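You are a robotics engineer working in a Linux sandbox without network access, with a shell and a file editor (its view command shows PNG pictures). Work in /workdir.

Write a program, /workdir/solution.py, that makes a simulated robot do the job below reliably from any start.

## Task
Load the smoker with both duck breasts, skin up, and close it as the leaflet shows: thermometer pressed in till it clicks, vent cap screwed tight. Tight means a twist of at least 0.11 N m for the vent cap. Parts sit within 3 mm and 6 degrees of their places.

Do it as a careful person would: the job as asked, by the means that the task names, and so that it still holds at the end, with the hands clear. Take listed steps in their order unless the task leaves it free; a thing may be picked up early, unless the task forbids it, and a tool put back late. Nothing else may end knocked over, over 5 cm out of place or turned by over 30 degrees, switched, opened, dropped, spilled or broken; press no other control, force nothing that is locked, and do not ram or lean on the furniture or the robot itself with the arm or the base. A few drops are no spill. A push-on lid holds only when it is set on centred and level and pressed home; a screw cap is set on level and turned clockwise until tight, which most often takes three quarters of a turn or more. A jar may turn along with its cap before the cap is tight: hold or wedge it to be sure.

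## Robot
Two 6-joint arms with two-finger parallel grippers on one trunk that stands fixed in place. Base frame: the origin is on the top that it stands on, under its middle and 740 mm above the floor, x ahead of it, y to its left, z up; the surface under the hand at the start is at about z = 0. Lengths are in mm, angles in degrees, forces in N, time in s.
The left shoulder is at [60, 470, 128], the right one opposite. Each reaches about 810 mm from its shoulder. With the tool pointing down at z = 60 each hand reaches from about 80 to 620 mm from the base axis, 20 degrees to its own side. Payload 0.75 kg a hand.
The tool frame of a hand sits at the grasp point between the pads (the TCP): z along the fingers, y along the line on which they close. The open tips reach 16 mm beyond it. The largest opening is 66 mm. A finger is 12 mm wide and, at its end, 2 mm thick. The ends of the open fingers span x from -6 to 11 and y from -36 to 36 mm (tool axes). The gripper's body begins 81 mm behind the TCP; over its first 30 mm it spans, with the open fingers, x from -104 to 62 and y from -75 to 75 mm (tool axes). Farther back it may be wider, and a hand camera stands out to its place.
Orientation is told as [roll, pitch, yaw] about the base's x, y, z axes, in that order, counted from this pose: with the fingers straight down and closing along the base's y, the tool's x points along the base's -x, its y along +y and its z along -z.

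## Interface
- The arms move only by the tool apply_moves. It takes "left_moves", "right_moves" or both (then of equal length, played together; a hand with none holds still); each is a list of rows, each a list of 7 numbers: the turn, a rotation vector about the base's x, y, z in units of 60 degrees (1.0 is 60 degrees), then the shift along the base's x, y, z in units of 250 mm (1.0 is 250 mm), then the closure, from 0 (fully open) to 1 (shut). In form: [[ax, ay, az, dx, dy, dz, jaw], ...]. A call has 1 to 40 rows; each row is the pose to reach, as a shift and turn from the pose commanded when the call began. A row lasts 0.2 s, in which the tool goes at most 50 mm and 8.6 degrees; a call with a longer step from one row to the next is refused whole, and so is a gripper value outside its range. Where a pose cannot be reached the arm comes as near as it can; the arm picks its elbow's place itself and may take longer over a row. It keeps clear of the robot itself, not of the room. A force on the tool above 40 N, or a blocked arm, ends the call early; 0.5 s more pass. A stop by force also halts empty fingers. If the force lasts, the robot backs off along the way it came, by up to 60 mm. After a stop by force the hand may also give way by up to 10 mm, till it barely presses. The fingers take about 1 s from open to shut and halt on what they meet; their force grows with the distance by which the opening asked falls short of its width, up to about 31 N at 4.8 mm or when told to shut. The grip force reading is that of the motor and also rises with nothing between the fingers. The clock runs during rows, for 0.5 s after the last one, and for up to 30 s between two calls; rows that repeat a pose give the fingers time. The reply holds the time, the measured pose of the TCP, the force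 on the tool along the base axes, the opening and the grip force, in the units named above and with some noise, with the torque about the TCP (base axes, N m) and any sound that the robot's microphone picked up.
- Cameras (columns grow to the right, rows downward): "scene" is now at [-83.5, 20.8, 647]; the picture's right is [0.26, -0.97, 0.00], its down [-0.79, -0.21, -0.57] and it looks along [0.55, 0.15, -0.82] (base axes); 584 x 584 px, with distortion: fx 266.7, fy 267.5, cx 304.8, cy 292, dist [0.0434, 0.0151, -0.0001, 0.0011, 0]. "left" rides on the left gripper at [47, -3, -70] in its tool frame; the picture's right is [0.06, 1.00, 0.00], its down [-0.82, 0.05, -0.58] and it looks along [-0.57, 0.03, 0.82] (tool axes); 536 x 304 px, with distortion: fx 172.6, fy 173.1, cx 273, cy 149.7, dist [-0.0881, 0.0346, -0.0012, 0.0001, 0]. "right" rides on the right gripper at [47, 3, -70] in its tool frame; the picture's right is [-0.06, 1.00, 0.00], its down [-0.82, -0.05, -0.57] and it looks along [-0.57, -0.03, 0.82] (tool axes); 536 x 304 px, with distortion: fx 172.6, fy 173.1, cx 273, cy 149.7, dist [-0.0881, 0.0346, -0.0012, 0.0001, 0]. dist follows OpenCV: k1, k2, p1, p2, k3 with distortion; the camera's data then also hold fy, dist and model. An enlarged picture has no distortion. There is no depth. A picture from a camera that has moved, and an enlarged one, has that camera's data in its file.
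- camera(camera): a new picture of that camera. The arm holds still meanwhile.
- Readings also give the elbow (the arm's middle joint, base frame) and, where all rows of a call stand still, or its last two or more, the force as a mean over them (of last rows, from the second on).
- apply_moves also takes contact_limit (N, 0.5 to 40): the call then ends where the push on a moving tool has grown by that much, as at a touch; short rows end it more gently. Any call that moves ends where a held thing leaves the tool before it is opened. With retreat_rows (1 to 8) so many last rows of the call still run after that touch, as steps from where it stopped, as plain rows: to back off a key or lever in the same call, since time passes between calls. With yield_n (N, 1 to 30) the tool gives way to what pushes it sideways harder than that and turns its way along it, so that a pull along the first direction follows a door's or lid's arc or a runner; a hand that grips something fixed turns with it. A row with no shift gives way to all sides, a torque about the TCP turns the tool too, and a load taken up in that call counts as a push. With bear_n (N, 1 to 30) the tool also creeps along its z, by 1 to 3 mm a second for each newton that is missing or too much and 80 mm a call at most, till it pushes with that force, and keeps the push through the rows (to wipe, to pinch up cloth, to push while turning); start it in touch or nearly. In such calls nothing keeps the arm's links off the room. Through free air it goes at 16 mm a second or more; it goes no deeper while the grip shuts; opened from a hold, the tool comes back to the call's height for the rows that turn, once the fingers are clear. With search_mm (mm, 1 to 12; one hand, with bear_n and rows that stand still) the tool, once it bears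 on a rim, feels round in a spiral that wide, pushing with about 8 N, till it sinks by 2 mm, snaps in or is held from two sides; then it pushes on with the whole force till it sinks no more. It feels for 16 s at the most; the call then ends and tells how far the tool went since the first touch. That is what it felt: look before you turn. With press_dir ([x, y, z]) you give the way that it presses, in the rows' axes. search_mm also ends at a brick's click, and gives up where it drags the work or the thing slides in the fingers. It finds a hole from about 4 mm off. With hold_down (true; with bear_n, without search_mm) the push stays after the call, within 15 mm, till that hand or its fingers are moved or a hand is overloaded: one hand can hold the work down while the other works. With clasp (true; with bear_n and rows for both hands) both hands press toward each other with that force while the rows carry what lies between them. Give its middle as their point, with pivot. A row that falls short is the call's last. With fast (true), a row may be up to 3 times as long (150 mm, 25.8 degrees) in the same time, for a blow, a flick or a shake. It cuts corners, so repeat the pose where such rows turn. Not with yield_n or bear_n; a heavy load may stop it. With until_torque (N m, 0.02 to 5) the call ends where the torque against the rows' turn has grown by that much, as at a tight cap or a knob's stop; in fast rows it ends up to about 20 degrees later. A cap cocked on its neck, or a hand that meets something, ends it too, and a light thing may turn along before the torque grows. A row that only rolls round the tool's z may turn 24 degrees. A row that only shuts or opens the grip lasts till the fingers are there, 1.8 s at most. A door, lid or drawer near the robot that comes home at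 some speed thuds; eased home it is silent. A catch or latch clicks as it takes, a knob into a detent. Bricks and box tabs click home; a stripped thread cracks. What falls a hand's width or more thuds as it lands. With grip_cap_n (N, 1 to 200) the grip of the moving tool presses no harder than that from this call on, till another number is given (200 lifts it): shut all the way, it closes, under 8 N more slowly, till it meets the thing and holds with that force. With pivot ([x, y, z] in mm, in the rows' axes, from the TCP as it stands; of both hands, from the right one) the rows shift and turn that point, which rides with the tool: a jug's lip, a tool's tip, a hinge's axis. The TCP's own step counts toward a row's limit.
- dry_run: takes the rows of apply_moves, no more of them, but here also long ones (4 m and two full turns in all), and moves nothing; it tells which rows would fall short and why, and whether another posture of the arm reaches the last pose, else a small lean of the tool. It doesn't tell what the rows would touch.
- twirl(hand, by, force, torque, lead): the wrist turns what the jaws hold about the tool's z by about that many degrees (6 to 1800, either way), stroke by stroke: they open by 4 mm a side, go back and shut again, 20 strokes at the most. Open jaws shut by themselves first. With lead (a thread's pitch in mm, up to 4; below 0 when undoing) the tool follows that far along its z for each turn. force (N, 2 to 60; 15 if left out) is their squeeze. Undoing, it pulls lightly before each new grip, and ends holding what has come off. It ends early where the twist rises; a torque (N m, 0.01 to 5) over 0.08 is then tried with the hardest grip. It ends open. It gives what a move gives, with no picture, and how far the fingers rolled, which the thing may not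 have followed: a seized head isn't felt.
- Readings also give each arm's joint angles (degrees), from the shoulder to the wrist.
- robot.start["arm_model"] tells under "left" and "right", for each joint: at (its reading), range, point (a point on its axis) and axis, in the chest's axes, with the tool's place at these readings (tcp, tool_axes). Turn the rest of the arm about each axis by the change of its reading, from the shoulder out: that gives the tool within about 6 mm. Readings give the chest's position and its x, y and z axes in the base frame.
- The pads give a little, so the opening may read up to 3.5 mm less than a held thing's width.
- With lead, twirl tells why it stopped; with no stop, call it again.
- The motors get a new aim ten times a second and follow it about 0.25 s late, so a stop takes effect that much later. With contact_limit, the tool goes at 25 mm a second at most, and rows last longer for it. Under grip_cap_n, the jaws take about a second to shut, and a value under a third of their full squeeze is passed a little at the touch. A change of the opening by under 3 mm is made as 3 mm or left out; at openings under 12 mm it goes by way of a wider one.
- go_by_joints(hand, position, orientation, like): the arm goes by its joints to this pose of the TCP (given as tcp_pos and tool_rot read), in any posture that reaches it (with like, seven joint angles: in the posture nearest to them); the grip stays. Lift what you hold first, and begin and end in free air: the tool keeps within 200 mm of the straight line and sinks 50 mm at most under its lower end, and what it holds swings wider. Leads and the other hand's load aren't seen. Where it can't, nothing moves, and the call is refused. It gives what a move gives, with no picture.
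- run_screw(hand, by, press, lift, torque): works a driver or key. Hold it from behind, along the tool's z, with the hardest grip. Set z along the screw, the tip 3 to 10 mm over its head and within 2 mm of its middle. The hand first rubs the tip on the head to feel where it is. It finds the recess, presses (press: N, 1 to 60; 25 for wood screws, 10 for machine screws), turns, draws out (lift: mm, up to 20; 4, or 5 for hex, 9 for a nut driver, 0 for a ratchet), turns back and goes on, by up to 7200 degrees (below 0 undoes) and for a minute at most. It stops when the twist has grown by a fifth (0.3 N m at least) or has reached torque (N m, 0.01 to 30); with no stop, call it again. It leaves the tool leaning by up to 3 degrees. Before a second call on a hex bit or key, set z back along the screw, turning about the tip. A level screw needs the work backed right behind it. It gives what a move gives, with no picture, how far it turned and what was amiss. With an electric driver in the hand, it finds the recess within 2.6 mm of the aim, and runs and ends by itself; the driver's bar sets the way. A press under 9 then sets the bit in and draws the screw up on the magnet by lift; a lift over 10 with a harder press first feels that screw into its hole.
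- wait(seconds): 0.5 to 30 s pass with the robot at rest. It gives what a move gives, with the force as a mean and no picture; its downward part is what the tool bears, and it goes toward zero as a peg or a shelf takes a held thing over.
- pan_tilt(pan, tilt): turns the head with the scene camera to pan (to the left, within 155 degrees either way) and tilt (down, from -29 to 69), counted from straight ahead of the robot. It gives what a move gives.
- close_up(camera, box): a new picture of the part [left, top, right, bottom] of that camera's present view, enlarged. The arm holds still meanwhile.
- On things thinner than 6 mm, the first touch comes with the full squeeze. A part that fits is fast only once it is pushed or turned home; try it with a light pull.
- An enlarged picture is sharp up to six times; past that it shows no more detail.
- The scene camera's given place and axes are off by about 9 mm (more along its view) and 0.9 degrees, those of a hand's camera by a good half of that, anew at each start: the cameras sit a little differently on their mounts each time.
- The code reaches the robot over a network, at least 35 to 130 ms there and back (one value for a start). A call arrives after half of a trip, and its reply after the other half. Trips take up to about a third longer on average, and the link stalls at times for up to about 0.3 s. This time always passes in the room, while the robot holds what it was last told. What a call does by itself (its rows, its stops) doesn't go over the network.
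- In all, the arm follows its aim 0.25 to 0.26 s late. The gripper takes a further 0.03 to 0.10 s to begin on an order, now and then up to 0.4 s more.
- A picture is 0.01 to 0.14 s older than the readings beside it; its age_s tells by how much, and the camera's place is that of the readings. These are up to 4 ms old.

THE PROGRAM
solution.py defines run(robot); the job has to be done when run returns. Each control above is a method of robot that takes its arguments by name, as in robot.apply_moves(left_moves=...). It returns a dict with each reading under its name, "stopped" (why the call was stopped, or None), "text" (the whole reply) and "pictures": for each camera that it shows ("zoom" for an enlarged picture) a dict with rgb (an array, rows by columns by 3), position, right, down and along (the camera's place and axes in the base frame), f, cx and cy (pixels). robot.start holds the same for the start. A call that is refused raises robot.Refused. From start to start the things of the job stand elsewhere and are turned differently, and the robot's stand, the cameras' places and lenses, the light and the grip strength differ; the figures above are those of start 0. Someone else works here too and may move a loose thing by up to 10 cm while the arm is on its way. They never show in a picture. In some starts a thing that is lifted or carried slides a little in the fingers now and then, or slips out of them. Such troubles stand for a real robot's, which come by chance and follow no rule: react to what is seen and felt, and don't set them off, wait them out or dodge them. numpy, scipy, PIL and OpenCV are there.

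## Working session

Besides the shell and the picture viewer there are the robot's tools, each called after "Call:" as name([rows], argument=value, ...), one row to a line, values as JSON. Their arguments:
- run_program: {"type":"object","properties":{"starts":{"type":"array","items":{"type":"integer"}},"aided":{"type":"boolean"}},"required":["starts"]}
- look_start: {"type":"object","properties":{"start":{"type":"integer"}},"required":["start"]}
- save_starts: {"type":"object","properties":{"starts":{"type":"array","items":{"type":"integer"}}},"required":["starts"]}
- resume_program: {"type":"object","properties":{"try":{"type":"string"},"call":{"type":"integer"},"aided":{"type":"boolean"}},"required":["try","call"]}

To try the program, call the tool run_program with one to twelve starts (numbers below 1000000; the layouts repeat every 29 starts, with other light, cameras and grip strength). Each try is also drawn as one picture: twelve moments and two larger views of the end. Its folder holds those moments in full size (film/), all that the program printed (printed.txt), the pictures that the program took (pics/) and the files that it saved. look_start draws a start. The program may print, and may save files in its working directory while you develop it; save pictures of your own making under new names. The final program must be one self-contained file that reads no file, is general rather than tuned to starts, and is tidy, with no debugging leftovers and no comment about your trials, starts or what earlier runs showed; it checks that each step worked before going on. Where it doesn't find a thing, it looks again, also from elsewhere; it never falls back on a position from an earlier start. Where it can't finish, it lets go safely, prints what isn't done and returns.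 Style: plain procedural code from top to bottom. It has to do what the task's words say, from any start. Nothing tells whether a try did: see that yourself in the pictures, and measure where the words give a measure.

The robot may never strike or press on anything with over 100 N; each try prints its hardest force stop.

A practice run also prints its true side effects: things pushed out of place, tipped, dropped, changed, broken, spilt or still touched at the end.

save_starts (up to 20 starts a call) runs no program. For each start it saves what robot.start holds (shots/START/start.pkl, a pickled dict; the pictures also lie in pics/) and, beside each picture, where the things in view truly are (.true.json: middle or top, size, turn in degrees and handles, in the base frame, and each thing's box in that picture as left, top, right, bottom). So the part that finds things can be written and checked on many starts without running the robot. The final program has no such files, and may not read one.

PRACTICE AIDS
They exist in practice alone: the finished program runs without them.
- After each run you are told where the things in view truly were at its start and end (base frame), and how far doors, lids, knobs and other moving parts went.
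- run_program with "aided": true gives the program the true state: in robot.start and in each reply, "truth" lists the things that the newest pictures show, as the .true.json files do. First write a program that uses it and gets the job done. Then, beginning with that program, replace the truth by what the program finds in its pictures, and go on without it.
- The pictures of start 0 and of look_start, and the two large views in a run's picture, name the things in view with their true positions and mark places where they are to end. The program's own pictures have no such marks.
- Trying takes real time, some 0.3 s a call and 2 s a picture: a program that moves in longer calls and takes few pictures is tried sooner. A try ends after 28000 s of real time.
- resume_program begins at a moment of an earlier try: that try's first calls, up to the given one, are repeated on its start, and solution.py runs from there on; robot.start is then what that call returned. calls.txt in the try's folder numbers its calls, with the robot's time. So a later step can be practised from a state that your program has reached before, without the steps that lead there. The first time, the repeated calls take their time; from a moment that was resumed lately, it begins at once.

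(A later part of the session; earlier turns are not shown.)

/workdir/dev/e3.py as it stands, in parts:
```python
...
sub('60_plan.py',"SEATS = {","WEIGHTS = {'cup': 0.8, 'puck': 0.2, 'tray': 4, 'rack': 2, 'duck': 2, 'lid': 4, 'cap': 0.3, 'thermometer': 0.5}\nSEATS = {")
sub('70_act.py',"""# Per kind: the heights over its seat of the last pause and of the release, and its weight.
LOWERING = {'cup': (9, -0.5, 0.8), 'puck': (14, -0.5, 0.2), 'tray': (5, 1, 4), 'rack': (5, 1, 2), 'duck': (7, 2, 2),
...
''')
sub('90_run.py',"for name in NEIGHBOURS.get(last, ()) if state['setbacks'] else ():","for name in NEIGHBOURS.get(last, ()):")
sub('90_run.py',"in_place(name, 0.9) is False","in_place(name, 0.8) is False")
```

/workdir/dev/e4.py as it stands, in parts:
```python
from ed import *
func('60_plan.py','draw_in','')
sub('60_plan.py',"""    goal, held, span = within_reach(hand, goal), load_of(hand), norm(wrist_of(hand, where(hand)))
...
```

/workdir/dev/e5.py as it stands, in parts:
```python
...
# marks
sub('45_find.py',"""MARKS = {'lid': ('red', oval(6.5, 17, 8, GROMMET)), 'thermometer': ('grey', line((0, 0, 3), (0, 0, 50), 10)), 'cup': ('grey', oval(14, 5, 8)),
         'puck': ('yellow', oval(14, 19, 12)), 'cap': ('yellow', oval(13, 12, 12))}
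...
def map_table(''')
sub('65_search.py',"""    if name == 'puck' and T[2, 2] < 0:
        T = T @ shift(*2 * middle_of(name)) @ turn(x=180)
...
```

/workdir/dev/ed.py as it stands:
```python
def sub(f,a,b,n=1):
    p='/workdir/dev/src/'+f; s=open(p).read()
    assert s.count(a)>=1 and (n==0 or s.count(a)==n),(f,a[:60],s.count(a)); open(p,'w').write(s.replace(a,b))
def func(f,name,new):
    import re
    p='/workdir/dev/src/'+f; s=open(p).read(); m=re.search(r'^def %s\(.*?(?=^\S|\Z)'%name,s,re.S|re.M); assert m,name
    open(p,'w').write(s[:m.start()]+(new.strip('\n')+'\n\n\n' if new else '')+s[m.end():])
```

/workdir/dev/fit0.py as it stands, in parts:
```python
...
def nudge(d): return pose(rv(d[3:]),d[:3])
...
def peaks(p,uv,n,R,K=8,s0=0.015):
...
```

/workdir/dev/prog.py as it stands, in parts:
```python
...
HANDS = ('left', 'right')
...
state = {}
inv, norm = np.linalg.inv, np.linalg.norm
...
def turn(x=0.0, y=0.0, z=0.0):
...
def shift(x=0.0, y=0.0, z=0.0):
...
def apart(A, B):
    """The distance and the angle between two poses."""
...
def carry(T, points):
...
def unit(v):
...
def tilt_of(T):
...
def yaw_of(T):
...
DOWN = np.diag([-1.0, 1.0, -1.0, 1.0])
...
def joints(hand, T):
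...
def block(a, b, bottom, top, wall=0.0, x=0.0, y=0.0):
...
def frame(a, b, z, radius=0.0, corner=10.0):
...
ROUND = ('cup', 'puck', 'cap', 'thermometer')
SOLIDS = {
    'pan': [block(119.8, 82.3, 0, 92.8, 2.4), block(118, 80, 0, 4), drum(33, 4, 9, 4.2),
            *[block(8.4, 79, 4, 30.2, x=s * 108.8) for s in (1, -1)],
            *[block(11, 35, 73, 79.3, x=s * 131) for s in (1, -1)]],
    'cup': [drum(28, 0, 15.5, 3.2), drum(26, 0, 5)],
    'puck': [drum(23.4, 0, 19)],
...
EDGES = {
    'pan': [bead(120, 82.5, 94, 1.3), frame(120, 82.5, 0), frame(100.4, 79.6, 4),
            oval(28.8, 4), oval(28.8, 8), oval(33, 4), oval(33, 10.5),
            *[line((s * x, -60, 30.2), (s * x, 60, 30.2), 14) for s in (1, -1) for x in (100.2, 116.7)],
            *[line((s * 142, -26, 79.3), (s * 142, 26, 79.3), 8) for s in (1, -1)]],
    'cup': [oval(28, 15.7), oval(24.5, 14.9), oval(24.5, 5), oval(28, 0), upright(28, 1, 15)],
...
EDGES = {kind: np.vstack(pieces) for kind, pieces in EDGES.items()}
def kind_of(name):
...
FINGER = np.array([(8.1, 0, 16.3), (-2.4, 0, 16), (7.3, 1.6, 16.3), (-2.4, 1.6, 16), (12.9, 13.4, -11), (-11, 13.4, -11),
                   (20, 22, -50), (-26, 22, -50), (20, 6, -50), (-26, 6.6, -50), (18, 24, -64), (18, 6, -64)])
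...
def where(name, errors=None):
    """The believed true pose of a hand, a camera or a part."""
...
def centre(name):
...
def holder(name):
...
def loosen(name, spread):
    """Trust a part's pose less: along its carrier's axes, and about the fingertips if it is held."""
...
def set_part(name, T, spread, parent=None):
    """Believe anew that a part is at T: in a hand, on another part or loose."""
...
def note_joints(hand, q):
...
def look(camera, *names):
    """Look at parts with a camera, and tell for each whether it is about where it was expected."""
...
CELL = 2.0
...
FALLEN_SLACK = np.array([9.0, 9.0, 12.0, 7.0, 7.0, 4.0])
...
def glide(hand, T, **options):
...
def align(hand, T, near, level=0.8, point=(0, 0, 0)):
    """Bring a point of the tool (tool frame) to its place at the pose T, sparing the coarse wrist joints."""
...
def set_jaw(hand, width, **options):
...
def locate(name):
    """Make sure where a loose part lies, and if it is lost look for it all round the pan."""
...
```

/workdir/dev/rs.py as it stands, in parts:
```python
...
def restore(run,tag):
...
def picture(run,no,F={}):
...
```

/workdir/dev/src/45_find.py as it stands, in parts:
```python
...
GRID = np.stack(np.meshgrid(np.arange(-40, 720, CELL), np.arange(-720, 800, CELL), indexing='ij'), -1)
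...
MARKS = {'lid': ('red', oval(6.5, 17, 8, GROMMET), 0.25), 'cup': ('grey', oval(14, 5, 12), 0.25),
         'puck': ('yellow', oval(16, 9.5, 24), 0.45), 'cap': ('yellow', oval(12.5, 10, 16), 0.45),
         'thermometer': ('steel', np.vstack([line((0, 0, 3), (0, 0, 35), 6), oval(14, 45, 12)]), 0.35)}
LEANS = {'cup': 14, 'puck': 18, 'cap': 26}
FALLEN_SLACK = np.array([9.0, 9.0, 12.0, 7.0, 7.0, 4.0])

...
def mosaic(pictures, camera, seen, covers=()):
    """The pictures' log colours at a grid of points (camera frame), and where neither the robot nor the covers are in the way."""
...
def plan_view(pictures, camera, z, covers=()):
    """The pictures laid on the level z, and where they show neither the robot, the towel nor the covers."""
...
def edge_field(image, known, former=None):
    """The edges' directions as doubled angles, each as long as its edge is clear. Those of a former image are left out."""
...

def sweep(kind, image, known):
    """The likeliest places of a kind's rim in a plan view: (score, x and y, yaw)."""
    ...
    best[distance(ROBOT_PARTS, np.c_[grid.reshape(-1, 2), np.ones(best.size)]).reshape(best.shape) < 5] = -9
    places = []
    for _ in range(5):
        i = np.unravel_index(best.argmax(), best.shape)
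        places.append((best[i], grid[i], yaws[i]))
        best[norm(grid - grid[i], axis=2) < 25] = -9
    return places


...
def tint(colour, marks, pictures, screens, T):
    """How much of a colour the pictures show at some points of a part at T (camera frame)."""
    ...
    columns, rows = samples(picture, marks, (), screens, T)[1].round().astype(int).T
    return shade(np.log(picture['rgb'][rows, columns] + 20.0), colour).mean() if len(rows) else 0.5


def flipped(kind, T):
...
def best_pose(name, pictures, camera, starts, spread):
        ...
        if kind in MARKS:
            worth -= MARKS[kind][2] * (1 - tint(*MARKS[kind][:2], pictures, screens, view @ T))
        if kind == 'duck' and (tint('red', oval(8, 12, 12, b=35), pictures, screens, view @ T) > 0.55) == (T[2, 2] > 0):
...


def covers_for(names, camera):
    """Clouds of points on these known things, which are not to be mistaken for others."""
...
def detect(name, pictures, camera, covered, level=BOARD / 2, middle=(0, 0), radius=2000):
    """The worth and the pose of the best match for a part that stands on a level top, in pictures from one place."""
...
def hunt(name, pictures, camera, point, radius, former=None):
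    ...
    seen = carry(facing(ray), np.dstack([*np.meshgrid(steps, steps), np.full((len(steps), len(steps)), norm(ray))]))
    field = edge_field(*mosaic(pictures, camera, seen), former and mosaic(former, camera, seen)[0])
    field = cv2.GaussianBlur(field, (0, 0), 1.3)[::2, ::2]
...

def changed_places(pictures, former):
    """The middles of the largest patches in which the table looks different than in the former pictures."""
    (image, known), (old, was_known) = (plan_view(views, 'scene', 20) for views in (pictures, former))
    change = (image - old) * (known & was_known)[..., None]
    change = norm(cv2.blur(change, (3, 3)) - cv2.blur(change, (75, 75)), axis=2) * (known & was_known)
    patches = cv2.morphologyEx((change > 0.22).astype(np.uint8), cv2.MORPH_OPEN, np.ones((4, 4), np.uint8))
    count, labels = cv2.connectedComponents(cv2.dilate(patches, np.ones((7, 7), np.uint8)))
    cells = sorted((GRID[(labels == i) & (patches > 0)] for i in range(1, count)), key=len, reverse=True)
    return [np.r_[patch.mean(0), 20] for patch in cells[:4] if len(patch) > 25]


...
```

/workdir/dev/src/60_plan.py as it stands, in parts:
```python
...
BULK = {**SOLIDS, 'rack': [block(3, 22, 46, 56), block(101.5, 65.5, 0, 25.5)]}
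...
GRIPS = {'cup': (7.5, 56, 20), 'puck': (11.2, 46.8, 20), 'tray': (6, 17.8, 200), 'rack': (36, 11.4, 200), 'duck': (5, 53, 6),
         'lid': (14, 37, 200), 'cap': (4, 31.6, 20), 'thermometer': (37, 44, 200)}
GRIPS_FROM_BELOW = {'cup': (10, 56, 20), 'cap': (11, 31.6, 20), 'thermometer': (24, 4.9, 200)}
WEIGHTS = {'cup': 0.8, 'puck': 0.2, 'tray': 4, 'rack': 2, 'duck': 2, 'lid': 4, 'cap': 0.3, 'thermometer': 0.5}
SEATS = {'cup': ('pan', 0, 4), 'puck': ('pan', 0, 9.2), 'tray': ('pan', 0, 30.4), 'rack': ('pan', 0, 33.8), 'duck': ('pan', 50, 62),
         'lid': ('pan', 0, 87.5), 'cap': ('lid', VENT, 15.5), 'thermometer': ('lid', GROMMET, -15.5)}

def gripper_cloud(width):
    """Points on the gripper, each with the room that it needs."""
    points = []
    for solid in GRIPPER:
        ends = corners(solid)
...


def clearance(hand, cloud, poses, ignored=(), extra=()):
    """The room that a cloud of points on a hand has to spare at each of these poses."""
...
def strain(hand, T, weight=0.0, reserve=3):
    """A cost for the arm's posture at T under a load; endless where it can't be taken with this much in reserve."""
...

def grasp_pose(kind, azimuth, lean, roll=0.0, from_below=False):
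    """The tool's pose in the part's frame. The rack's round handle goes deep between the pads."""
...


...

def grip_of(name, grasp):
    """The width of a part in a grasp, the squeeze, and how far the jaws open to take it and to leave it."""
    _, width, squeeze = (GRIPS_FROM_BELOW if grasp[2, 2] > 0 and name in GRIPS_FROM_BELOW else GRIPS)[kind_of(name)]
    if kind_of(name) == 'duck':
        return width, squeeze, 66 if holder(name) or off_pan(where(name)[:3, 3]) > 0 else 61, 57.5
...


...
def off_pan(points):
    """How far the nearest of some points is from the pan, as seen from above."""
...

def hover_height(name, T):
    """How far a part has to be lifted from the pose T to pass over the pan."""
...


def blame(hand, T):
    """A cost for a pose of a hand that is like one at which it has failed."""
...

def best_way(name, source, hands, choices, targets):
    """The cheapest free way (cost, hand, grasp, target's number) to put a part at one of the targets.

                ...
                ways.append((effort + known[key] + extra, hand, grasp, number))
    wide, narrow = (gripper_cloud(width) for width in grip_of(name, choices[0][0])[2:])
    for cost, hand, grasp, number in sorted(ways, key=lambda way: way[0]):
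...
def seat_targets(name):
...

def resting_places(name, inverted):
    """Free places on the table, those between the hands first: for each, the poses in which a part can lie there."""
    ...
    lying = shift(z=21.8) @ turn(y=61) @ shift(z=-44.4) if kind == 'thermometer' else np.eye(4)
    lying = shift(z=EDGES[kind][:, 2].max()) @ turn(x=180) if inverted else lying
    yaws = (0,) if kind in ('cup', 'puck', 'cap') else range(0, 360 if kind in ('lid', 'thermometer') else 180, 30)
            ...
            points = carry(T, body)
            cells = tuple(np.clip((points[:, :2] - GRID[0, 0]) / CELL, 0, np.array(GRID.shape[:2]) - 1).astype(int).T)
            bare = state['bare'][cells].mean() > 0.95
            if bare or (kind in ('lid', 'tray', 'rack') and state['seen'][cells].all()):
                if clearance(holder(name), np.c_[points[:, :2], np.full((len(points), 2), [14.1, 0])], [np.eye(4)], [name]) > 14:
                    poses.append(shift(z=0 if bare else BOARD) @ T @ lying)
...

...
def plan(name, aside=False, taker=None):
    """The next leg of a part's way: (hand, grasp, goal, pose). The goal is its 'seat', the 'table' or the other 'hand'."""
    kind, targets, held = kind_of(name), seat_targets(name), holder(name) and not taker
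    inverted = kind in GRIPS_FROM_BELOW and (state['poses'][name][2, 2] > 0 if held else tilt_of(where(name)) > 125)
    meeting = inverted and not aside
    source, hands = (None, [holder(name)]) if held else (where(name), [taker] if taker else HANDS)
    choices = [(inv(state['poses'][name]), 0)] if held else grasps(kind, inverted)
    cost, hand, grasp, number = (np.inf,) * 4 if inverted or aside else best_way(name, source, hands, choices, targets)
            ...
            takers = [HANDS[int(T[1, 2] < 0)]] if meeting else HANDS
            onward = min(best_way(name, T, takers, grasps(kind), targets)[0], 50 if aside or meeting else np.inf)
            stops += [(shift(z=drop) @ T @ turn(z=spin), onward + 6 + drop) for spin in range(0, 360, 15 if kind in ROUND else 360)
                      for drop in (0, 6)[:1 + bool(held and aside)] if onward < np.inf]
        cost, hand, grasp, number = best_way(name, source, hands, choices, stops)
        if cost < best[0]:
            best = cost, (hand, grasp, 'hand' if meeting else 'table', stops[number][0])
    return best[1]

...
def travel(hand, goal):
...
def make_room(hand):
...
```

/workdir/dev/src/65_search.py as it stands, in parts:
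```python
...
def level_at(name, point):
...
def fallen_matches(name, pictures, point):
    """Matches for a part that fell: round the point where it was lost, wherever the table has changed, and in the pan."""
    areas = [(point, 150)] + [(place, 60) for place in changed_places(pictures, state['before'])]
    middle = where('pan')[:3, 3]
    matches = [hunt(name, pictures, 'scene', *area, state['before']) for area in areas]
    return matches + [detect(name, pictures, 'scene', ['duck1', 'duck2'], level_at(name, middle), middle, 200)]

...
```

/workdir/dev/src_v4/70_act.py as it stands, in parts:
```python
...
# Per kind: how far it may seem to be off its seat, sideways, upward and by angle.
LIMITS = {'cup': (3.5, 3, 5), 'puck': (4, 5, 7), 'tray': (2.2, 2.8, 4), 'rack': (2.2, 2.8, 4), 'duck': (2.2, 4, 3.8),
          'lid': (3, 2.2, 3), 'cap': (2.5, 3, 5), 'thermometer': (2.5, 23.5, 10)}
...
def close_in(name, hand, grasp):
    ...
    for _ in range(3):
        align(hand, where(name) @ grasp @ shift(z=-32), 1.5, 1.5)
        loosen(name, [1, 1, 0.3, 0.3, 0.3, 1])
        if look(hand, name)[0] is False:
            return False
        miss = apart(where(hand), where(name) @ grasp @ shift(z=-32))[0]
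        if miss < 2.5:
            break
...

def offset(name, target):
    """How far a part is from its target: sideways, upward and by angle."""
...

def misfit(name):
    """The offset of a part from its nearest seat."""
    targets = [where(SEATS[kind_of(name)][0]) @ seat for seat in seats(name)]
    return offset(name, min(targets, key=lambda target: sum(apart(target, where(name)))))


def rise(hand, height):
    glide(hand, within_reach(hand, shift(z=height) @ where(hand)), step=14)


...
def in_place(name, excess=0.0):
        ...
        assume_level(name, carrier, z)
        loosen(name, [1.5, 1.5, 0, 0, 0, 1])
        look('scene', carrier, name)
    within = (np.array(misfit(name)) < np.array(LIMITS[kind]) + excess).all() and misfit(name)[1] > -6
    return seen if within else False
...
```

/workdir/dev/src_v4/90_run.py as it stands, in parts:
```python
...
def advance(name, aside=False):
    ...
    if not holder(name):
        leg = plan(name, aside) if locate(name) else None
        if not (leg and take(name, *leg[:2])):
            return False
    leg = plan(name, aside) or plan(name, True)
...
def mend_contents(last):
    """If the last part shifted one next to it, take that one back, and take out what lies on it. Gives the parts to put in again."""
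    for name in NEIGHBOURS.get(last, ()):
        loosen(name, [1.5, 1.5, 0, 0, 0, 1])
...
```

View /workdir/view/a.png

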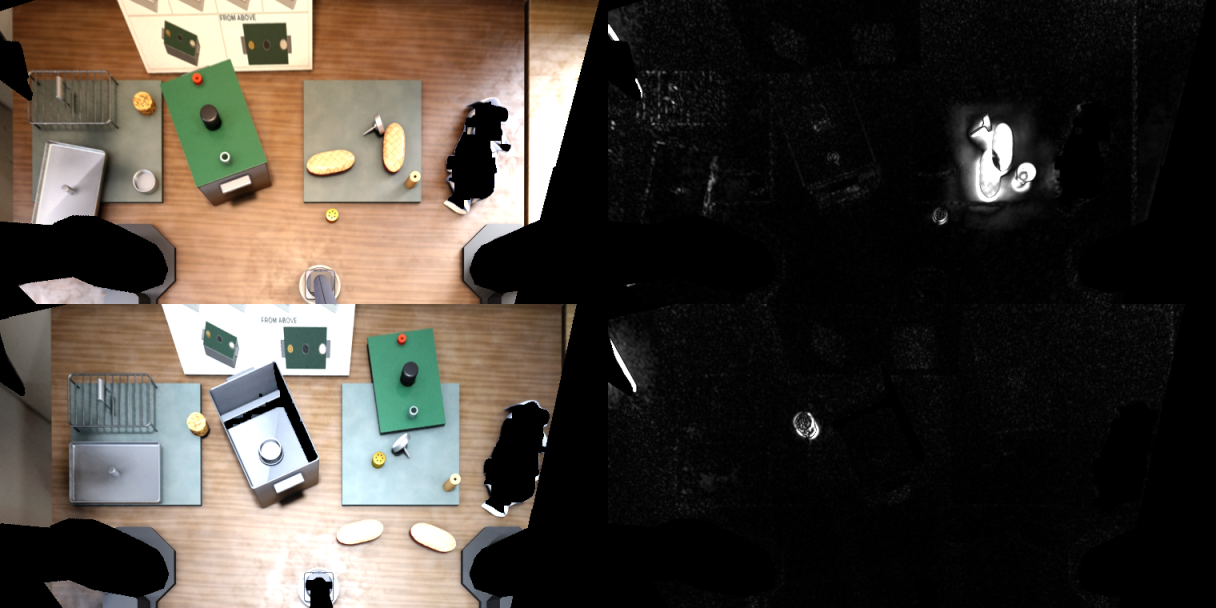

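```bash
cd /workdir/dev; cat > e6.py <<'EOF'
from ed import *
func('45_find.py','changed_places','''
def changed_places(pictures, former):
    """The places at which the table differs most from the former pictures."""
    (image, known), (old, was_known) = (plan_view(views, 'scene', 20) for views in (pictures, former))
    known = cv2.erode((known & was_known).astype(np.uint8), np.ones((15, 15), np.uint8))
    change = (image - old) * known[..., None]
    change = norm(cv2.blur(change, (3, 3)) - cv2.blur(change, (101, 101)), axis=2) * known
    return [np.r_[place, 20] for share, place, _ in peaks(cv2.blur(np.float32(change > 0.22), (13, 13)), GRID, 55) if share > 0.3]
''')
sub('45_find.py',"""    places = []
    for _ in range(5):
        i = np.unravel_index(best.argmax(), best.shape)
        places.append((best[i], grid[i], yaws[i]))
        best[norm(grid - grid[i], axis=2) < 25] = -9
    return places
""","""    return [(score, place, yaws[i]) for score, place, i in peaks(best, grid, 25)]
""")
sub('45_find.py',"def sweep(",'''def peaks(scores, grid, spacing):
    """The five highest scores that are this far apart: (score, place, index)."""
    found = []
    for _ in range(5):
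        i = np.unravel_index(scores.argmax(), scores.shape)
        found.append((scores[i], grid[i], i))
        scores[norm(grid - grid[i], axis=2) < spacing] = -9
    return found


def sweep(''')
sub('45_find.py',"""    field = edge_field(*mosaic(pictures, camera, seen), former and""","""    covers = covers_for([other for other in SMALL if other != name and other not in state['fitted']], camera)
    field = edge_field(*mosaic(pictures, camera, seen, covers), former and""")
sub('45_find.py',"FALLEN_SLACK =","SMALL = ('duck1', 'duck2', *ROUND)\nFALLEN_SLACK =")
sub('45_find.py',"worth -= MARKS[kind][2] * (1 - tint(*MARKS[kind][:2], pictures, screens, view @ T))","worth -= MARKS[kind][2] * max(1 - 1.4 * tint(*MARKS[kind][:2], pictures, screens, view @ T), 0)")
sub('65_search.py',"[(place, 60) for place in changed_places(pictures, state['before'])]","[(place, 40) for place in changed_places(pictures, state['before']) if name in SMALL]")
sub('65_search.py',"detect(name, pictures, 'scene', ['duck1', 'duck2'], level_at(name, middle), middle, 200)","detect(name, pictures, 'scene', [other for other in SMALL if other != 'cup'], level_at(name, middle), middle, 200)")
EOF
python e6.py; ./build.sh; timeout 570 python t22.py '027_start29[1234578]' '027_start30[01]' | grep -v 'tray\|rack\|lid'
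```

```text
291 cup true tilt 0 BEST 0.76 e6 t1 | 0.76/6 0.40/22 0.76/6 0.73/6 | blob [59, 11] 6s
291 cup true tilt 0 BEST 0.75 e5 t2 | 0.73/5 0.43/69 0.75/5 0.73/5 | blob [86, 13] 6s
291 puck true tilt 90 BEST 0.38 e13 t9 | 0.38/13 0.36/13 0.27/110 0.22/22 0.18/75 0.37/12 | blob [27, 69, 71, 120] 5s
292 duck1 true tilt 12 BEST 0.67 e4 t9 | 0.61/3 0.18/311 0.38/192 0.64/4 0.59/4 0.67/4 0.44/267 | blob [240, 238, 34, 23, 42] 35s
292 duck2 true tilt 0 BEST 0.62 e2 t2 | 0.58/3 0.08/259 0.29/57 0.51/3 0.49/3 0.62/2 0.47/3 | blob [260, 88, 47, 45, 22] 46s
292 duck2 true tilt 0 BEST 0.62 e3 t2 | 0.56/3 0.09/259 0.26/57 0.50/3 0.51/3 0.62/3 0.47/3 | blob [261, 88, 48, 44, 30] 46s
293 therm true tilt 61 BEST 0.58 e4 t63 | 0.58/4 0.12/173 0.07/173 0.07/212 0.17/221 0.02/208 0.57/585 | blob [135, 185, 237, 275, 188] 16s
293 therm true tilt 62 BEST 0.54 e570 t5 | 0.33/365 0.13/136 0.09/144 0.07/142 0.36/5 0.01/145 0.54/570 | blob [169, 125, 97, 43, 165] 17s
293 cap true tilt 90 BEST 0.48 e795 t71 | 0.45/1 0.47/2 -0.03/174 0.48/795 0.31/337 | blob [3, 187, 775] 12s
294 cup true tilt 0 BEST 0.69 e0 t0 | 0.69/0 0.45/242 | blob [] 6s
294 cup true tilt 12 BEST 0.73 e2 t11 | 0.73/2 0.18/39 0.70/2 0.70/2 | blob [76, 8] 9s
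294 puck true tilt 0 BEST 0.61 e3 t0 | 0.58/2 0.61/3 0.18/26 -0.40/62 0.56/3 | blob [1, 77, 122] 8s
294 puck true tilt 0 BEST 0.63 e2 t0 | 0.63/2 0.16/27 0.63/2 -0.15/33 0.62/2 0.54/2 | blob [90, 23, 134, 32] 8s
294 puck true tilt 0 BEST 0.62 e2 t0 | 0.61/2 0.10/8 0.62/2 -0.08/202 0.60/2 0.56/2 | blob [89, 13, 132, 43] 8s
295 duck1 true tilt 0 BEST 0.72 e5 t3 | 0.72/5 0.70/5 0.39/173 | blob [54] 19s
295 duck1 true tilt 0 BEST 0.67 e4 t4 | 0.67/4 0.37/265 0.66/4 0.19/180 0.50/9 0.48/208 0.50/7 | blob [233, 29, 183, 50, 187] 41s
295 duck2 true tilt 0 BEST 0.70 e3 t2 | 0.70/3 0.44/21 0.58/3 0.67/2 0.39/87 | blob [75, 37, 26] 36s
295 duck2 true tilt 0 BEST 0.71 e3 t2 | 0.70/3 0.49/2 0.60/3 0.67/2 0.71/3 0.38/87 | blob [79, 14, 48, 54] 41s
297 cup true tilt 0 BEST 0.76 e6 t0 | 0.76/6 0.20/130 0.76/6 0.73/6 | blob [126, 5] 9s
297 cup true tilt 0 BEST 0.76 e6 t1 | 0.76/6 0.20/134 0.75/6 0.72/6 | blob [128, 3] 9s
297 puck true tilt 0 BEST 0.44 e1 t25 | 0.42/5 0.44/1 0.43/1 | blob [21] 6s
297 puck true tilt 0 BEST 0.47 e1 t25 | 0.46/1 0.47/1 0.44/5 0.43/1 | blob [22, 34] 7s
```

```bash
cd /workdir/dev; python - <<'EOF'
from ed import *
sub('45_find.py',"cv2.blur(change, (101, 101))","cv2.blur(np.clip(change, -0.12, 0.12), (101, 101))")
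sub('65_search.py',"if name in SMALL]","if name in ROUND]")
EOF
./build.sh; cat > t23.py <<'EOF'
from rs import *
out=[]
for run,tag in(('027_start293','hunt_cap_scene'),('027_start293','hunt_thermometer_scene_218')):
    n,nos,cam,pt,rad,former=restore(run,tag); A=[picture(run,k) for k in nos]; B=[picture(run,k) for k in former]
    (image, known), (old, was_known) = (plan_view(views, 'scene', 20) for views in (A,B))
    known = cv2.erode((known & was_known).astype(np.uint8), np.ones((15, 15), np.uint8))
    change = (image - old) * known[..., None]
    change = norm(cv2.blur(change, (3, 3)) - cv2.blur(np.clip(change,-.12,.12), (101, 101)), axis=2) * known
    im=np.clip(np.exp(image)-20,0,255)[::-1,::-1,::-1].astype(np.uint8); ch=cv2.cvtColor(np.clip(change*500,0,255).astype(np.uint8)[::-1,::-1],cv2.COLOR_GRAY2BGR)
    out.append(np.hstack([im,ch])); print(np.array(changed_places(A,B)))
cv2.imwrite('/workdir/view/a.png',cv2.resize(np.vstack(out),None,fx=.8,fy=.8,interpolation=cv2.INTER_AREA))
EOF
python t23.py
```

```text
[[234. 142.  20.]
 [176. -32.  20.]
 [644. 798.  20.]]
[[ 228. -156.   20.]
 [ 276. -128.   20.]
 [ 320. -194.   20.]
 [ 358. -154.   20.]
 [ 278. -240.   20.]]
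```

View /workdir/view/a.png

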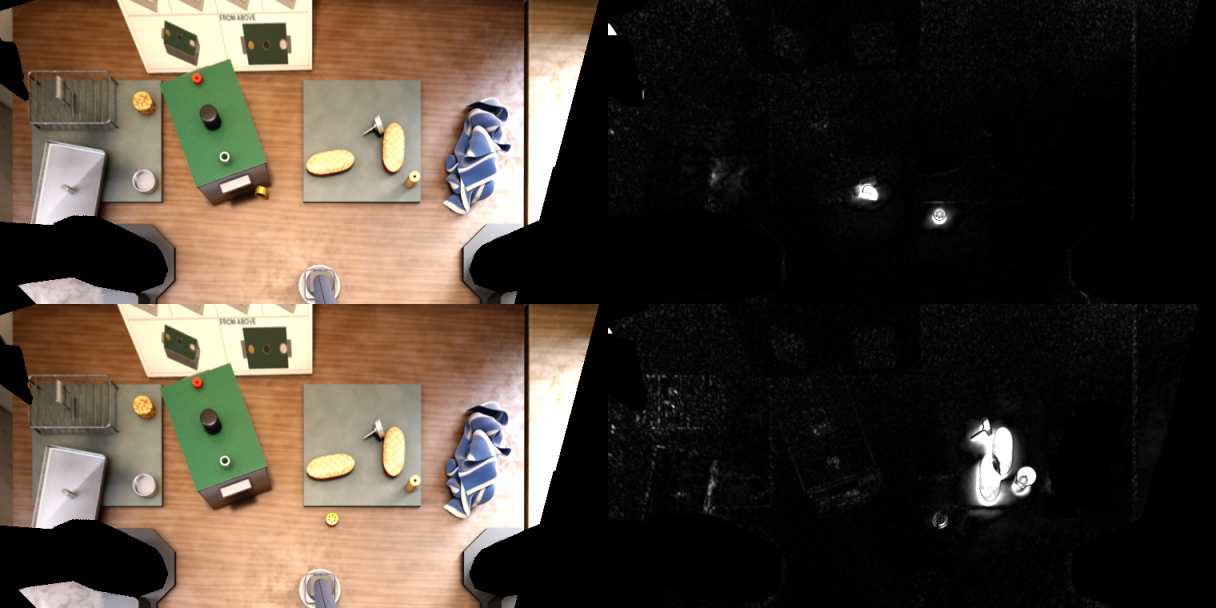

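```bash
cd /workdir/dev; cat > e7.py <<'EOF'
from ed import *
sub('45_find.py',"cv2.erode((known & was_known).astype(np.uint8)","cv2.erode((known & was_known & (GRID[..., 0] < 620)).astype(np.uint8)")
sub('45_find.py',"if len(rows) else 0.5","if len(rows) else 0.35")
sub('60_plan.py',"GRIPS_FROM_BELOW = {'cup': (10, 56, 20), ","GRIPS_FROM_BELOW = {'cup': (10, 56, 20), 'duck': (17, 53, 6), ")
sub('60_plan.py',"\n\n\ndef gripper_cloud","\nLIES_ON = {'rack': 'tray', 'duck': 'rack'}\n# A breast's outline is skewed against its length.\nDUCK_SKEW = 1.8\n\n\ndef gripper_cloud")
func('60_plan.py','grasp_pose','''
def grasp_pose(kind, azimuth, lean, roll=0.0, slide=0.0, from_below=False):
    """The tool's pose in the part's frame. The rack's round handle goes deep between the pads."""
    T = turn(z=azimuth) @ turn(x=roll) @ turn(y=lean) @ DOWN @ shift(0 if kind == 'cap' else -2, 0, -1 if kind == 'rack' else -10)
    tips = -GRIPS_FROM_BELOW[kind][0] if from_below else GRIPS[kind][0]
    height = tips + 15.3 if kind == 'rack' else tips - carry(T, FINGER[:2])[:, 2].min()
    return turn(x=180 * from_below) @ shift(0, slide, height) @ T
''')
func('60_plan.py','grasps','''
def grasps(kind, from_below=False, awkward=False):
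    """The ways to take a part, each with a cost. Awkward ones are from the side or off the middle."""
    azimuths = (-90, 90) if kind in ('duck', 'rack') else range(0, 360, 15)
    steepest = 88 if awkward and kind in ROUND else 48
    rolls = range(-30, 31, 10) if kind == 'rack' else (0,)
    slides = range(-28, 29, 14) if awkward and kind == 'duck' else (0,)
    best_slide = 14 * (from_below and kind == 'duck')
    return [(grasp_pose(kind, azimuth, lean, roll, slide, from_below), (np.hypot(lean, roll) / 18) ** 2 + (abs(slide) - best_slide) ** 2 / 40)
            for azimuth, lean, roll, slide in itertools.product(azimuths, range(-steepest, steepest + 1, 8), rolls, slides)]


def tipped(kind, grasp):
    """A part's pose against its resting one, where the hand is too slanted to lay it flat and lets it tip over."""
    excess = tilt_of(grasp @ DOWN) - 45
    if kind not in LEANS or not 5 < excess < 60:
        return np.eye(4)
    T = turn(*excess * unit(np.cross([0, 0, 1], grasp[:3, 2])))
    return shift(z=-carry(T, EDGES[kind][:, :3])[:, 2].min()) @ T
''')
sub('60_plan.py',"if grasp[2, 2] > 0 and name in GRIPS_FROM_BELOW else GRIPS)[kind_of(name)]\n    if kind_of(name) == 'duck':","if from_below(kind, grasp) else GRIPS)[kind]\n    if kind == 'duck':")
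sub('60_plan.py','''to take it and to leave it."""\n''','''to take it and to leave it."""\n    kind = kind_of(name)\n''')
sub('60_plan.py',"def grip_of(","def is_from_below(kind, grasp):\n    return kind in GRIPS_FROM_BELOW and grasp[2, 2] > 0.3\n\n\ndef grip_of(")
sub('60_plan.py',"if from_below(kind, grasp) else","if is_from_below(kind, grasp) else")
func('60_plan.py','seats','''
def seats(name, share=0.5):
    """The poses, in the frame of the part that carries it, at which a part is in its place.

    The rack and the breasts follow the part that they lie on by this share of its offset.
    """
    kind, base = kind_of(name), np.eye(4)
    _, x, z = SEATS[kind]
    sides, skew = [x], 0
    if kind == 'duck':
        taken = [(inv(where('pan')) @ where(other))[0, 3] for other in state['fitted'] if kind_of(other) == 'duck' and other != name]
        sides, skew = [side for side in (x, -x) if all(side * other < 0 for other in taken)], DUCK_SKEW
    if LIES_ON.get(kind) in state['fitted']:
        T = inv(where('pan')) @ where(LIES_ON[kind])
        base = shift(*share * T[:2, 3]) @ turn(z=share * ((yaw_of(T) + 90) % 180 - 90))
    return [base @ shift(side, 0, z) @ turn(z=yaw + skew) for side in sides for yaw in range(0, 360, 15 if kind in ROUND else 180)]
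''')
sub('60_plan.py',"def hover_height(",'''def pan_wall(T):
    """The pan's thin wall, filled in on the side on which the tool at T is not."""
    return [block(147, 110, 0, 92.8, 29.6) if off_pan(T[:3, 3]) < 0 else block(119.8, 82.3, 0, 92.8)], where('pan')


def hover_height(''')
func('60_plan.py','best_way','''
def best_way(name, source, hands, choices, targets, may_tip=False):
    """The cheapest free way (cost, hand, grasp, target's number) to put a part at one of the targets.

    The part is taken at the pose source; without one it is in the hand already.
    """
    kind, ways, known, held = kind_of(name), [], {}, source is None
    lift, hovers = 0 if held else hover_height(name, source), [hover_height(name, target) for target, _ in targets]
    for hand, (grasp, effort) in itertools.product(hands, choices):
        if not held:
            T = source @ grasp
            effort += max(strain(hand, pose, WEIGHTS[kind]) for pose in (T, shift(z=lift) @ T, T @ shift(z=-45)))
            effort += (tilt_of(T @ DOWN) / 30) ** 2 + blame(hand, T)
        release = tipped(kind, grasp) @ grasp if may_tip else grasp
        for number, (target, extra) in enumerate(targets if effort < np.inf else ()):
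            T = target @ release
            key = hand, (np.round(T, 1) + 0.0).tobytes()
            if key not in known:
                known[key] = max(strain(hand, shift(z=z) @ T, WEIGHTS[kind], 0 if held else 3) for z in (0, hovers[number])) + blame(hand, T)
            if known[key] + extra < np.inf:
                ways.append((effort + known[key] + extra, hand, grasp, number, T))
    wide, narrow = (gripper_cloud(width) for width in grip_of(name, inv(choices[0][0]))[2:])
    for cost, hand, grasp, number, T in sorted(ways, key=lambda way: way[0]):
        checks = [(narrow, [shift(z=z) @ T for z in (0, 15, 30, 50)], [])]
        if not held:
            T = source @ grasp
            checks.append((wide, [T @ shift(z=-z) for z in (0, 20, 45)] + [shift(z=30) @ T], [(BULK[kind], source)]))
        for cloud, poses, extra in checks:
            key = (np.round(poses[0], 1) + 0.0).tobytes(), len(extra)
            if key not in known:
                known[key] = clearance(hand, cloud, poses, [name], extra + [pan_wall(poses[0])]).min()
            if known[key] < (-2 if held else -0.5) - 0.6 * min(state['setbacks'], 5):
                break
        else:
            return cost, hand, grasp, number
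    return np.inf, None, None, None
''')
sub('60_plan.py',"grip_of(name, inv(choices[0][0]))","grip_of(name, choices[0][0])")
sub('60_plan.py',"shift(z=EDGES[kind][:, 2].max()) @ turn(x=180)","shift(z=max(solid[6] for solid in SOLIDS[kind])) @ turn(x=180)")
sub('60_plan.py',"    inverted = kind in GRIPS_FROM_BELOW and (state['poses'][name][2, 2] > 0 if held else tilt_of(where(name)) > 125)\n",
 "    inverted = is_from_below(kind, state['poses'][name]) if held else kind in GRIPS_FROM_BELOW and tilt_of(where(name)) > 125\n")
sub('60_plan.py',"if held else grasps(kind, inverted)","if held else grasps(kind, inverted, state['setbacks'] > 0)")
sub('60_plan.py',"""        cost, hand, grasp, number = best_way(name, source, hands, choices, stops)
        if cost < best[0]:
            best = cost, (hand, grasp, 'hand' if meeting else 'table', stops[number][0])
""","""        cost, hand, grasp, number = best_way(name, source, hands, choices, stops, may_tip=True)
        if cost < best[0]:
            best = cost, (hand, grasp, 'hand' if meeting else 'table', stops[number][0] @ tipped(kind, grasp))
""")
func('70_act.py','misfit','''
def misfit(name):
    """The offset of a part from its nearest seat, or the larger one from its place on the part beneath."""
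    offsets = []
    for share in (0, 1):
        targets = [where(SEATS[kind_of(name)][0]) @ seat for seat in seats(name, share)]
        offsets.append(offset(name, min(targets, key=lambda target: sum(apart(target, where(name))))))
    return np.max(offsets, 0)
''')
sub('70_act.py',"np.array(misfit(name))","misfit(name)",2)
sub('70_act.py',"""        align(hand, where(name) @ grasp @ shift(z=-32), 1.5, 1.5)
        loosen(name, [1, 1, 0.3, 0.3, 0.3, 1])
        if look(hand, name)[0] is False:
            return False
        miss = apart(where(hand), where(name) @ grasp @ shift(z=-32))[0]
""","""        goal = where(name) @ grasp @ shift(z=-32)
        align(hand, goal, 1.5, 1.5)
        loosen(name, [1, 1, 0.3, 0.3, 0.3, 1])
        if apart(where(hand), goal)[0] > 8 or look(hand, name)[0] is False:
            return False
        miss = apart(where(hand), where(name) @ grasp @ shift(z=-32))[0]
""")
sub('70_act.py',"'tray': (2.2, 2.8, 4), 'rack': (2.2, 2.8, 4), 'duck': (2.2, 4, 3.8)","'tray': (2.1, 2.8, 4), 'rack': (2.3, 2.8, 4), 'duck': (2.35, 4, 4)")
sub('90_run.py',"""        loosen(name, [1.5, 1.5, 0, 0, 0, 1])
        if name in state['fitted'] and in_place(name, 0.8) is False:
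""","""        loosen(name, [1.5, 1.5, 0, 0, 0, 1])
        if in_place(name, 0.7) is False:
""")
sub('90_run.py',"for name in NEIGHBOURS.get(last, ()):","for name in (name for name in NEIGHBOURS.get(last, ()) if name in state['fitted']):")
EOF
python e7.py; ./build.sh; cat > t24.py <<'EOF'
from rs import *
def show(n):
    t=time.time(); r=plan(n)
    print(n,'at tilt %.0f'%tilt_of(where(n)),r and (r[0],r[2],'lean %.0f tool tilt %.0f'%(tilt_of(r[1]@DOWN),tilt_of(where(n)@r[1]@DOWN)),r[1][:3,3],r[3][:3,3],'part tilt %.0f tool tilt %.0f'%(tilt_of(r[3]),tilt_of(r[3]@r[1]@DOWN))),'%.0fs'%(time.time()-t),flush=True); return r
if __name__=='__main__':
    restore('027_start291','puck_228'); show('puck'); set_part('puck',flipped('puck',where('puck')),[1]*6); show('puck')
    restore('027_start292','duck1_322'); show('duck1')
    restore('027_start301','duck1_403'); show('duck1'); set_part('duck1',flipped('duck',where('duck1')),[1]*6); r=show('duck1')
    h,g,_,T=r; note_joints(h,joints(h,T@g)); state['reply'][h+'_width']=52; set_part('duck1',T,[1]*6,h); r=plan('duck1',taker=HANDS[h=='left']); print(r and (r[0],r[2],r[1][:3,3],tilt_of(r[1]@DOWN)))
    restore('027_start293','hunt_cap_scene'); c=np.array([238,145,16]); set_part('cap',shift(*c)@turn(z=-100)@turn(y=90)@shift(z=-8),[1]*6); show('cap')
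    restore('027_start300','hunt_puck_scene_180'); set_part('puck',shift(263,28,28)@turn(z=80)@turn(y=90)@shift(z=-9.5),[1]*6); show('puck')
EOF
python t24.py
```

```text
puck at tilt 89 ('left', 'table', 'lean 72 tool tilt 17', array([-8.6,  2.3, 23.9]), array([110. ,  60. ,  10.6]), 'part tilt 27 tool tilt 45') 6s
puck at tilt 91 ('left', 'table', 'lean 64 tool tilt 32', array([ 8.5,  4.9, 20.4]), array([110. ,  60. ,   7.6]), 'part tilt 19 tool tilt 45') 10s
duck1 at tilt 9 None 85s
duck1 at tilt 7 None 97s
duck1 at tilt 173 None 6sTraceback (most recent call last):
  File "/workdir/dev/t24.py", line 9, in <module>
    h,g,_,T=r; note_joints(h,joints(h,T@g)); state['reply'][h+'_width']=52; set_part('duck1',T,[1]*6,h); r=plan('duck1',taker=HANDS[h=='left']); print(r and (r[0],r[2],r[1][:3,3],tilt_of(r[1]@DOWN)))
    ^^^^^^^
TypeError: cannot unpack non-iterable NoneType object
```

```bash
cd /workdir/dev; python - <<'EOF'
from ed import *
sub('60_plan.py',"def best_way(name, source, hands, choices, targets, may_tip=False):","def best_way(name, source, hands, choices, targets, known, may_tip=False):")
sub('60_plan.py',"    The part is taken at the pose source; without one it is in the hand already.\n","    The part is taken at the pose source; without one it is in the hand already. What was worked out is kept in known.\n")
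sub('60_plan.py',"kind, ways, known, held = kind_of(name), [], {}, source is None","kind, ways, held = kind_of(name), [], source is None")
sub('60_plan.py',"checks.append((wide, [T @ shift(z=-z) for z in (0, 20, 45)] + [shift(z=30) @ T], [(BULK[kind], source)]))","checks.insert(0, (wide, [T @ shift(z=-z) for z in (0, 20, 45)] + [shift(z=30) @ T], [(BULK[kind], source)]))")
sub('60_plan.py',"kind, targets, held = kind_of(name), seat_targets(name), holder(name) and not taker","kind, targets, held, known = kind_of(name), seat_targets(name), holder(name) and not taker, {}")
sub('60_plan.py',"best_way(name, source, hands, choices, targets)","best_way(name, source, hands, choices, targets, known)")
sub('60_plan.py',"best_way(name, T, takers, grasps(kind), targets)","best_way(name, T, takers, grasps(kind), targets, known)")
sub('60_plan.py',"choices, stops, may_tip=True)","choices, stops, known, may_tip=True)")
sub('60_plan.py',"key = (np.round(poses[0], 1) + 0.0).tobytes(), len(extra)","key = hand, (np.round(poses[0], 1) + 0.0).tobytes(), len(extra)")
EOF
./build.sh; cat >> rs.py <<'EOF'
def why2(name,inverted=False,top=8):
    src=where(name); wide=gripper_cloud(grip_of(name,DOWN)[2]); out=[]
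    for h in HANDS:
        for g,e in grasps(kind_of(name),inverted,True):
            T=src@g; s=max(strain(h,p) for p in (T,shift(z=hover_height(name,src))@T,T@shift(z=-45)))
            if s==np.inf: continue
            poses=[T@shift(z=-z) for z in (0,20,45)]+[shift(z=30)@T]; ex=[(BULK[kind_of(name)],src),pan_wall(T)]
            out.append((clearance(h,wide,poses,[name],ex).min(),h,T,g,poses,ex))
    for c,h,T,g,poses,ex in sorted(out,key=lambda o:-o[0])[:top]:
        per=np.array([clearance(h,p[None],poses,[name],ex) for p in wide]); i,j=np.unravel_index(per.argmin(),per.shape)
        print(h,'c %.1f tool tilt %.0f'%(c,tilt_of(T@DOWN)),g[:3,3],'worst',wide[i],j,'pan frame',carry(inv(where('pan'))@poses[j],wide[i,:3]))
EOF
cat > t25.py <<'EOF'
from rs import *
restore('027_start292','duck1_322'); print((inv(where('pan'))@where('duck1'))[:3]); why2('duck1')
restore('027_start301','duck1_403'); set_part('duck1',flipped('duck',where('duck1')),[1]*6); print((inv(where('pan'))@where('duck1'))[:3]); why2('duck1',True)
EOF
python t25.py
```

```text
[[ -0.9  -0.3  -0.2 167.9]
 [  0.3  -1.   -0.  -15.5]
 [ -0.1  -0.1   1.    5.1]]
right c -12.4 tool tilt 23 [ -0.  -30.2  23.2] worst [-26.  -55.  -50.    4.6] 0 pan frame [112.   26.6  76.9]
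right c -14.5 tool tilt 16 [  0.  -32.7  21. ] worst [ 18.1  56.9 -63.    5.6] 0 pan frame [110.8  32.6  84. ]
right c -15.0 tool tilt 16 [ -0.  -28.8  22.9] worst [-26.  -55.  -50.    4.6] 0 pan frame [109.4  17.8  75.1]
right c -15.5 tool tilt 23 [  0.  -19.9  20.6] worst [ 18.1  56.9 -63.    5.6] 0 pan frame [109.9  29.2  82.7]
right c -16.7 tool tilt 23 [ -0.  -16.2  23.2] worst [-26.  -55.  -50.    4.6] 0 pan frame [107.7  13.3  76.2]
right c -17.1 tool tilt 10 [  0.  -31.4  21.2] worst [ 18.4  56.6 -61.    5.5] 0 pan frame [108.2  22.1  81. ]
right c -17.3 tool tilt 10 [  0.  -27.4  22.3] worst [-26.  -55.  -50.    4.6] 0 pan frame [107.1   9.3  72. ]
right c -17.9 tool tilt 16 [  0.  -18.7  21. ] worst [ 18.7  56.3 -59.    5.3] 0 pan frame [107.2  17.6  79.6]
[[  -0.1   -1.    -0.1   -3.3]
 [  -1.     0.1   -0.1 -152.3]
 [   0.1    0.    -1.    23.7]]
left c -4.5 tool tilt 7 [ 0.  30.   0.7] worst [ 30. -75. -81.   7.] 0 pan frame [ 10.4 -70.1  95.3]
right c -4.5 tool tilt 7 [ 0.  30.   0.7] worst [ 30. -75. -81.   7.] 0 pan frame [ 10.4 -70.1  95.3]
left c -4.7 tool tilt 7 [ 0.  26.   0.7] worst [-30.  75. -81.   7.] 0 pan frame [ 14.3 -70.6  95.1]
right c -4.7 tool tilt 7 [ 0.  26.   0.7] worst [-30.  75. -81.   7.] 0 pan frame [ 14.3 -70.6  95.1]
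left c -5.1 tool tilt 7 [ 0.  16.   0.7] worst [ 30. -75. -81.   7.] 0 pan frame [ 24.2 -71.9  94.7]
right c -5.1 tool tilt 7 [ 0.  16.   0.7] worst [ 30. -75. -81.   7.] 0 pan frame [ 24.2 -71.9  94.7]
left c -5.3 tool tilt 7 [ 0.  12.   0.7] worst [-30.  75. -81.   7.] 0 pan frame [ 28.2 -72.4  94.5]
right c -5.3 tool tilt 7 [ 0.  12.   0.7] worst [-30.  75. -81.   7.] 0 pan frame [ 28.2 -72.4  94.5]
```

```bash
cd /workdir/dev; cat > e8.py <<'EOF'
from ed import *
sub('60_plan.py',"rolls = range(-30, 31, 10) if kind == 'rack' else (0,)","rolls = range(-30, 31, 10) if kind == 'rack' else (0, -8, 8) if awkward and kind == 'duck' else (0,)")
sub('60_plan.py',"tips - carry(T, FINGER[:2])[:, 2].min()","tips + 0.3 * abs(roll) - carry(T, FINGER[:2])[:, 2].min()")
sub('60_plan.py',"""            cells = tuple(np.clip((points[:, :2] - GRID[0, 0]) / CELL, 0, np.array(GRID.shape[:2]) - 1).astype(int).T)
            bare = state['bare'][cells].mean() > 0.95
            if bare or (kind in ('lid', 'tray', 'rack') and state['seen'][cells].all()):
""","""            bare = state['bare'][cells_of(points)].mean() > 0.95
            if bare or (kind in ('lid', 'tray', 'rack') and state['seen'][cells_of(points)].all()):
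""")
sub('60_plan.py',"def resting_places(","""def cells_of(points):
    return tuple(np.clip((points[:, :2] - GRID[0, 0]) / CELL, 0, np.array(GRID.shape[:2]) - 1).astype(int).T)


def resting_places(""")
sub('70_act.py',"def offset(name, target):",'''def nudge(name):
    """Push a part that can't be gripped where it lies away from the pan's wall, with the shut fingertips."""
    body, middle, cloud, options = carry(where(name), EDGES[kind_of(name)][::3, :3]), centre(name), gripper_cloud(0), []
    stroke, wall = 55 if off_pan(middle) > 0 else 25, pan_wall(shift(*middle))
    for azimuth in range(0, 360, 20):
        push = stroke * turn(z=azimuth)[:3, 0]
        room = clearance(None, np.c_[body, 0 * body[:, 0]], [shift(*share * push + [0, 0, 4]) for share in (0, 0.5, 1)], [name], [wall])
        merit = abs(off_pan(middle + push)) / 4 + 8 * state['bare'][cells_of(body + push)].mean()
        behind = middle + push / stroke * (((body - middle) @ push).min() / stroke - 7)
        for hand, lean, spin in itertools.product(HANDS, (0, 15, 30), range(0, 360, 90)):
            T = shift(*behind) @ turn(z=azimuth) @ turn(y=lean) @ turn(z=spin) @ DOWN @ shift(-3, 0, -13)
            path = [T @ shift(z=-60), T, shift(*push) @ T, shift(*push) @ T @ shift(z=-60)]
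            if room.min() > min(room[0], 1) - 1:
                options.append((max(strain(hand, pose) for pose in path) + (lean / 20) ** 2 + blame(hand, T) - merit, hand, path, push))
    for cost, hand, path, push in sorted(options, key=lambda option: option[0]):
        if cost < np.inf and clearance(hand, cloud, path, [name], [wall]).min() > 0:
            state['failures'].append((hand, path[1]))
            make_room(hand)
            if travel(hand, path[0]) and look(hand, name)[0] is not False:
                set_jaw(hand, 0)
                if glide(hand, path[1], step=12) and glide(hand, path[2], step=6, free=False):
                    set_part(name, shift(*push) @ where(name), FALLEN_SLACK)
                state['fallen'].add(name)
                back_off(hand, 60)
            return


def offset(name, target):''')
sub('90_run.py',"""        leg = plan(name, aside) if locate(name) else None
        if not (leg and take(name, *leg[:2])):
""","""        if not locate(name):
            return False
        leg = plan(name, aside)
        if leg is None and state['setbacks'] > 1:
            nudge(name)
        if not (leg and take(name, *leg[:2])):
""")
EOF
python e8.py; ./build.sh; cat >> t24.py <<'EOF'
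    P.make_room=lambda h:None; P.travel=lambda h,T: print('nudge',h,(inv(where('pan'))@T@shift(z=60))[:3,3],'tool z',(inv(where('pan'))@T)[:3,2],np.round((inv(where('pan'))@state['failures'][-1][1])[:3,0],2))
    restore('027_start292','duck1_322'); t=time.time(); nudge('duck1'); nudge('duck1'); print(time.time()-t)
    restore('027_start300','hunt_puck_scene_180'); set_part('puck',where('pan')@shift(75,55,4),[1]*6); show('puck'); nudge('puck')
EOF
python t24.py
```

```text
puck at tilt 89 ('left', 'table', 'lean 72 tool tilt 17', array([-8.6,  2.3, 23.9]), array([110. ,  60. ,  10.6]), 'part tilt 27 tool tilt 45') 3s
puck at tilt 91 ('left', 'table', 'lean 64 tool tilt 32', array([ 8.5,  4.9, 20.4]), array([110. ,  60. ,   7.6]), 'part tilt 19 tool tilt 45') 5s
duck1 at tilt 9 None 28s
duck1 at tilt 7 ('right', 'seat', 'lean 11 tool tilt 11', array([-1.4,  0.6, 24.5]), array([50.1, -0.7, 62. ]), 'part tilt 0 tool tilt 11') 0s
duck1 at tilt 173 ('right', 'hand', 'lean 169 tool tilt 11', array([  1.3, -17.4,  -1.4]), array([300.,   0., 310.]), 'part tilt 95 tool tilt 93') 2s
None
cap at tilt 90 None 30s
puck at tilt 90 None 23s
1.3526723384857178
puck at tilt 0 None 28s
```

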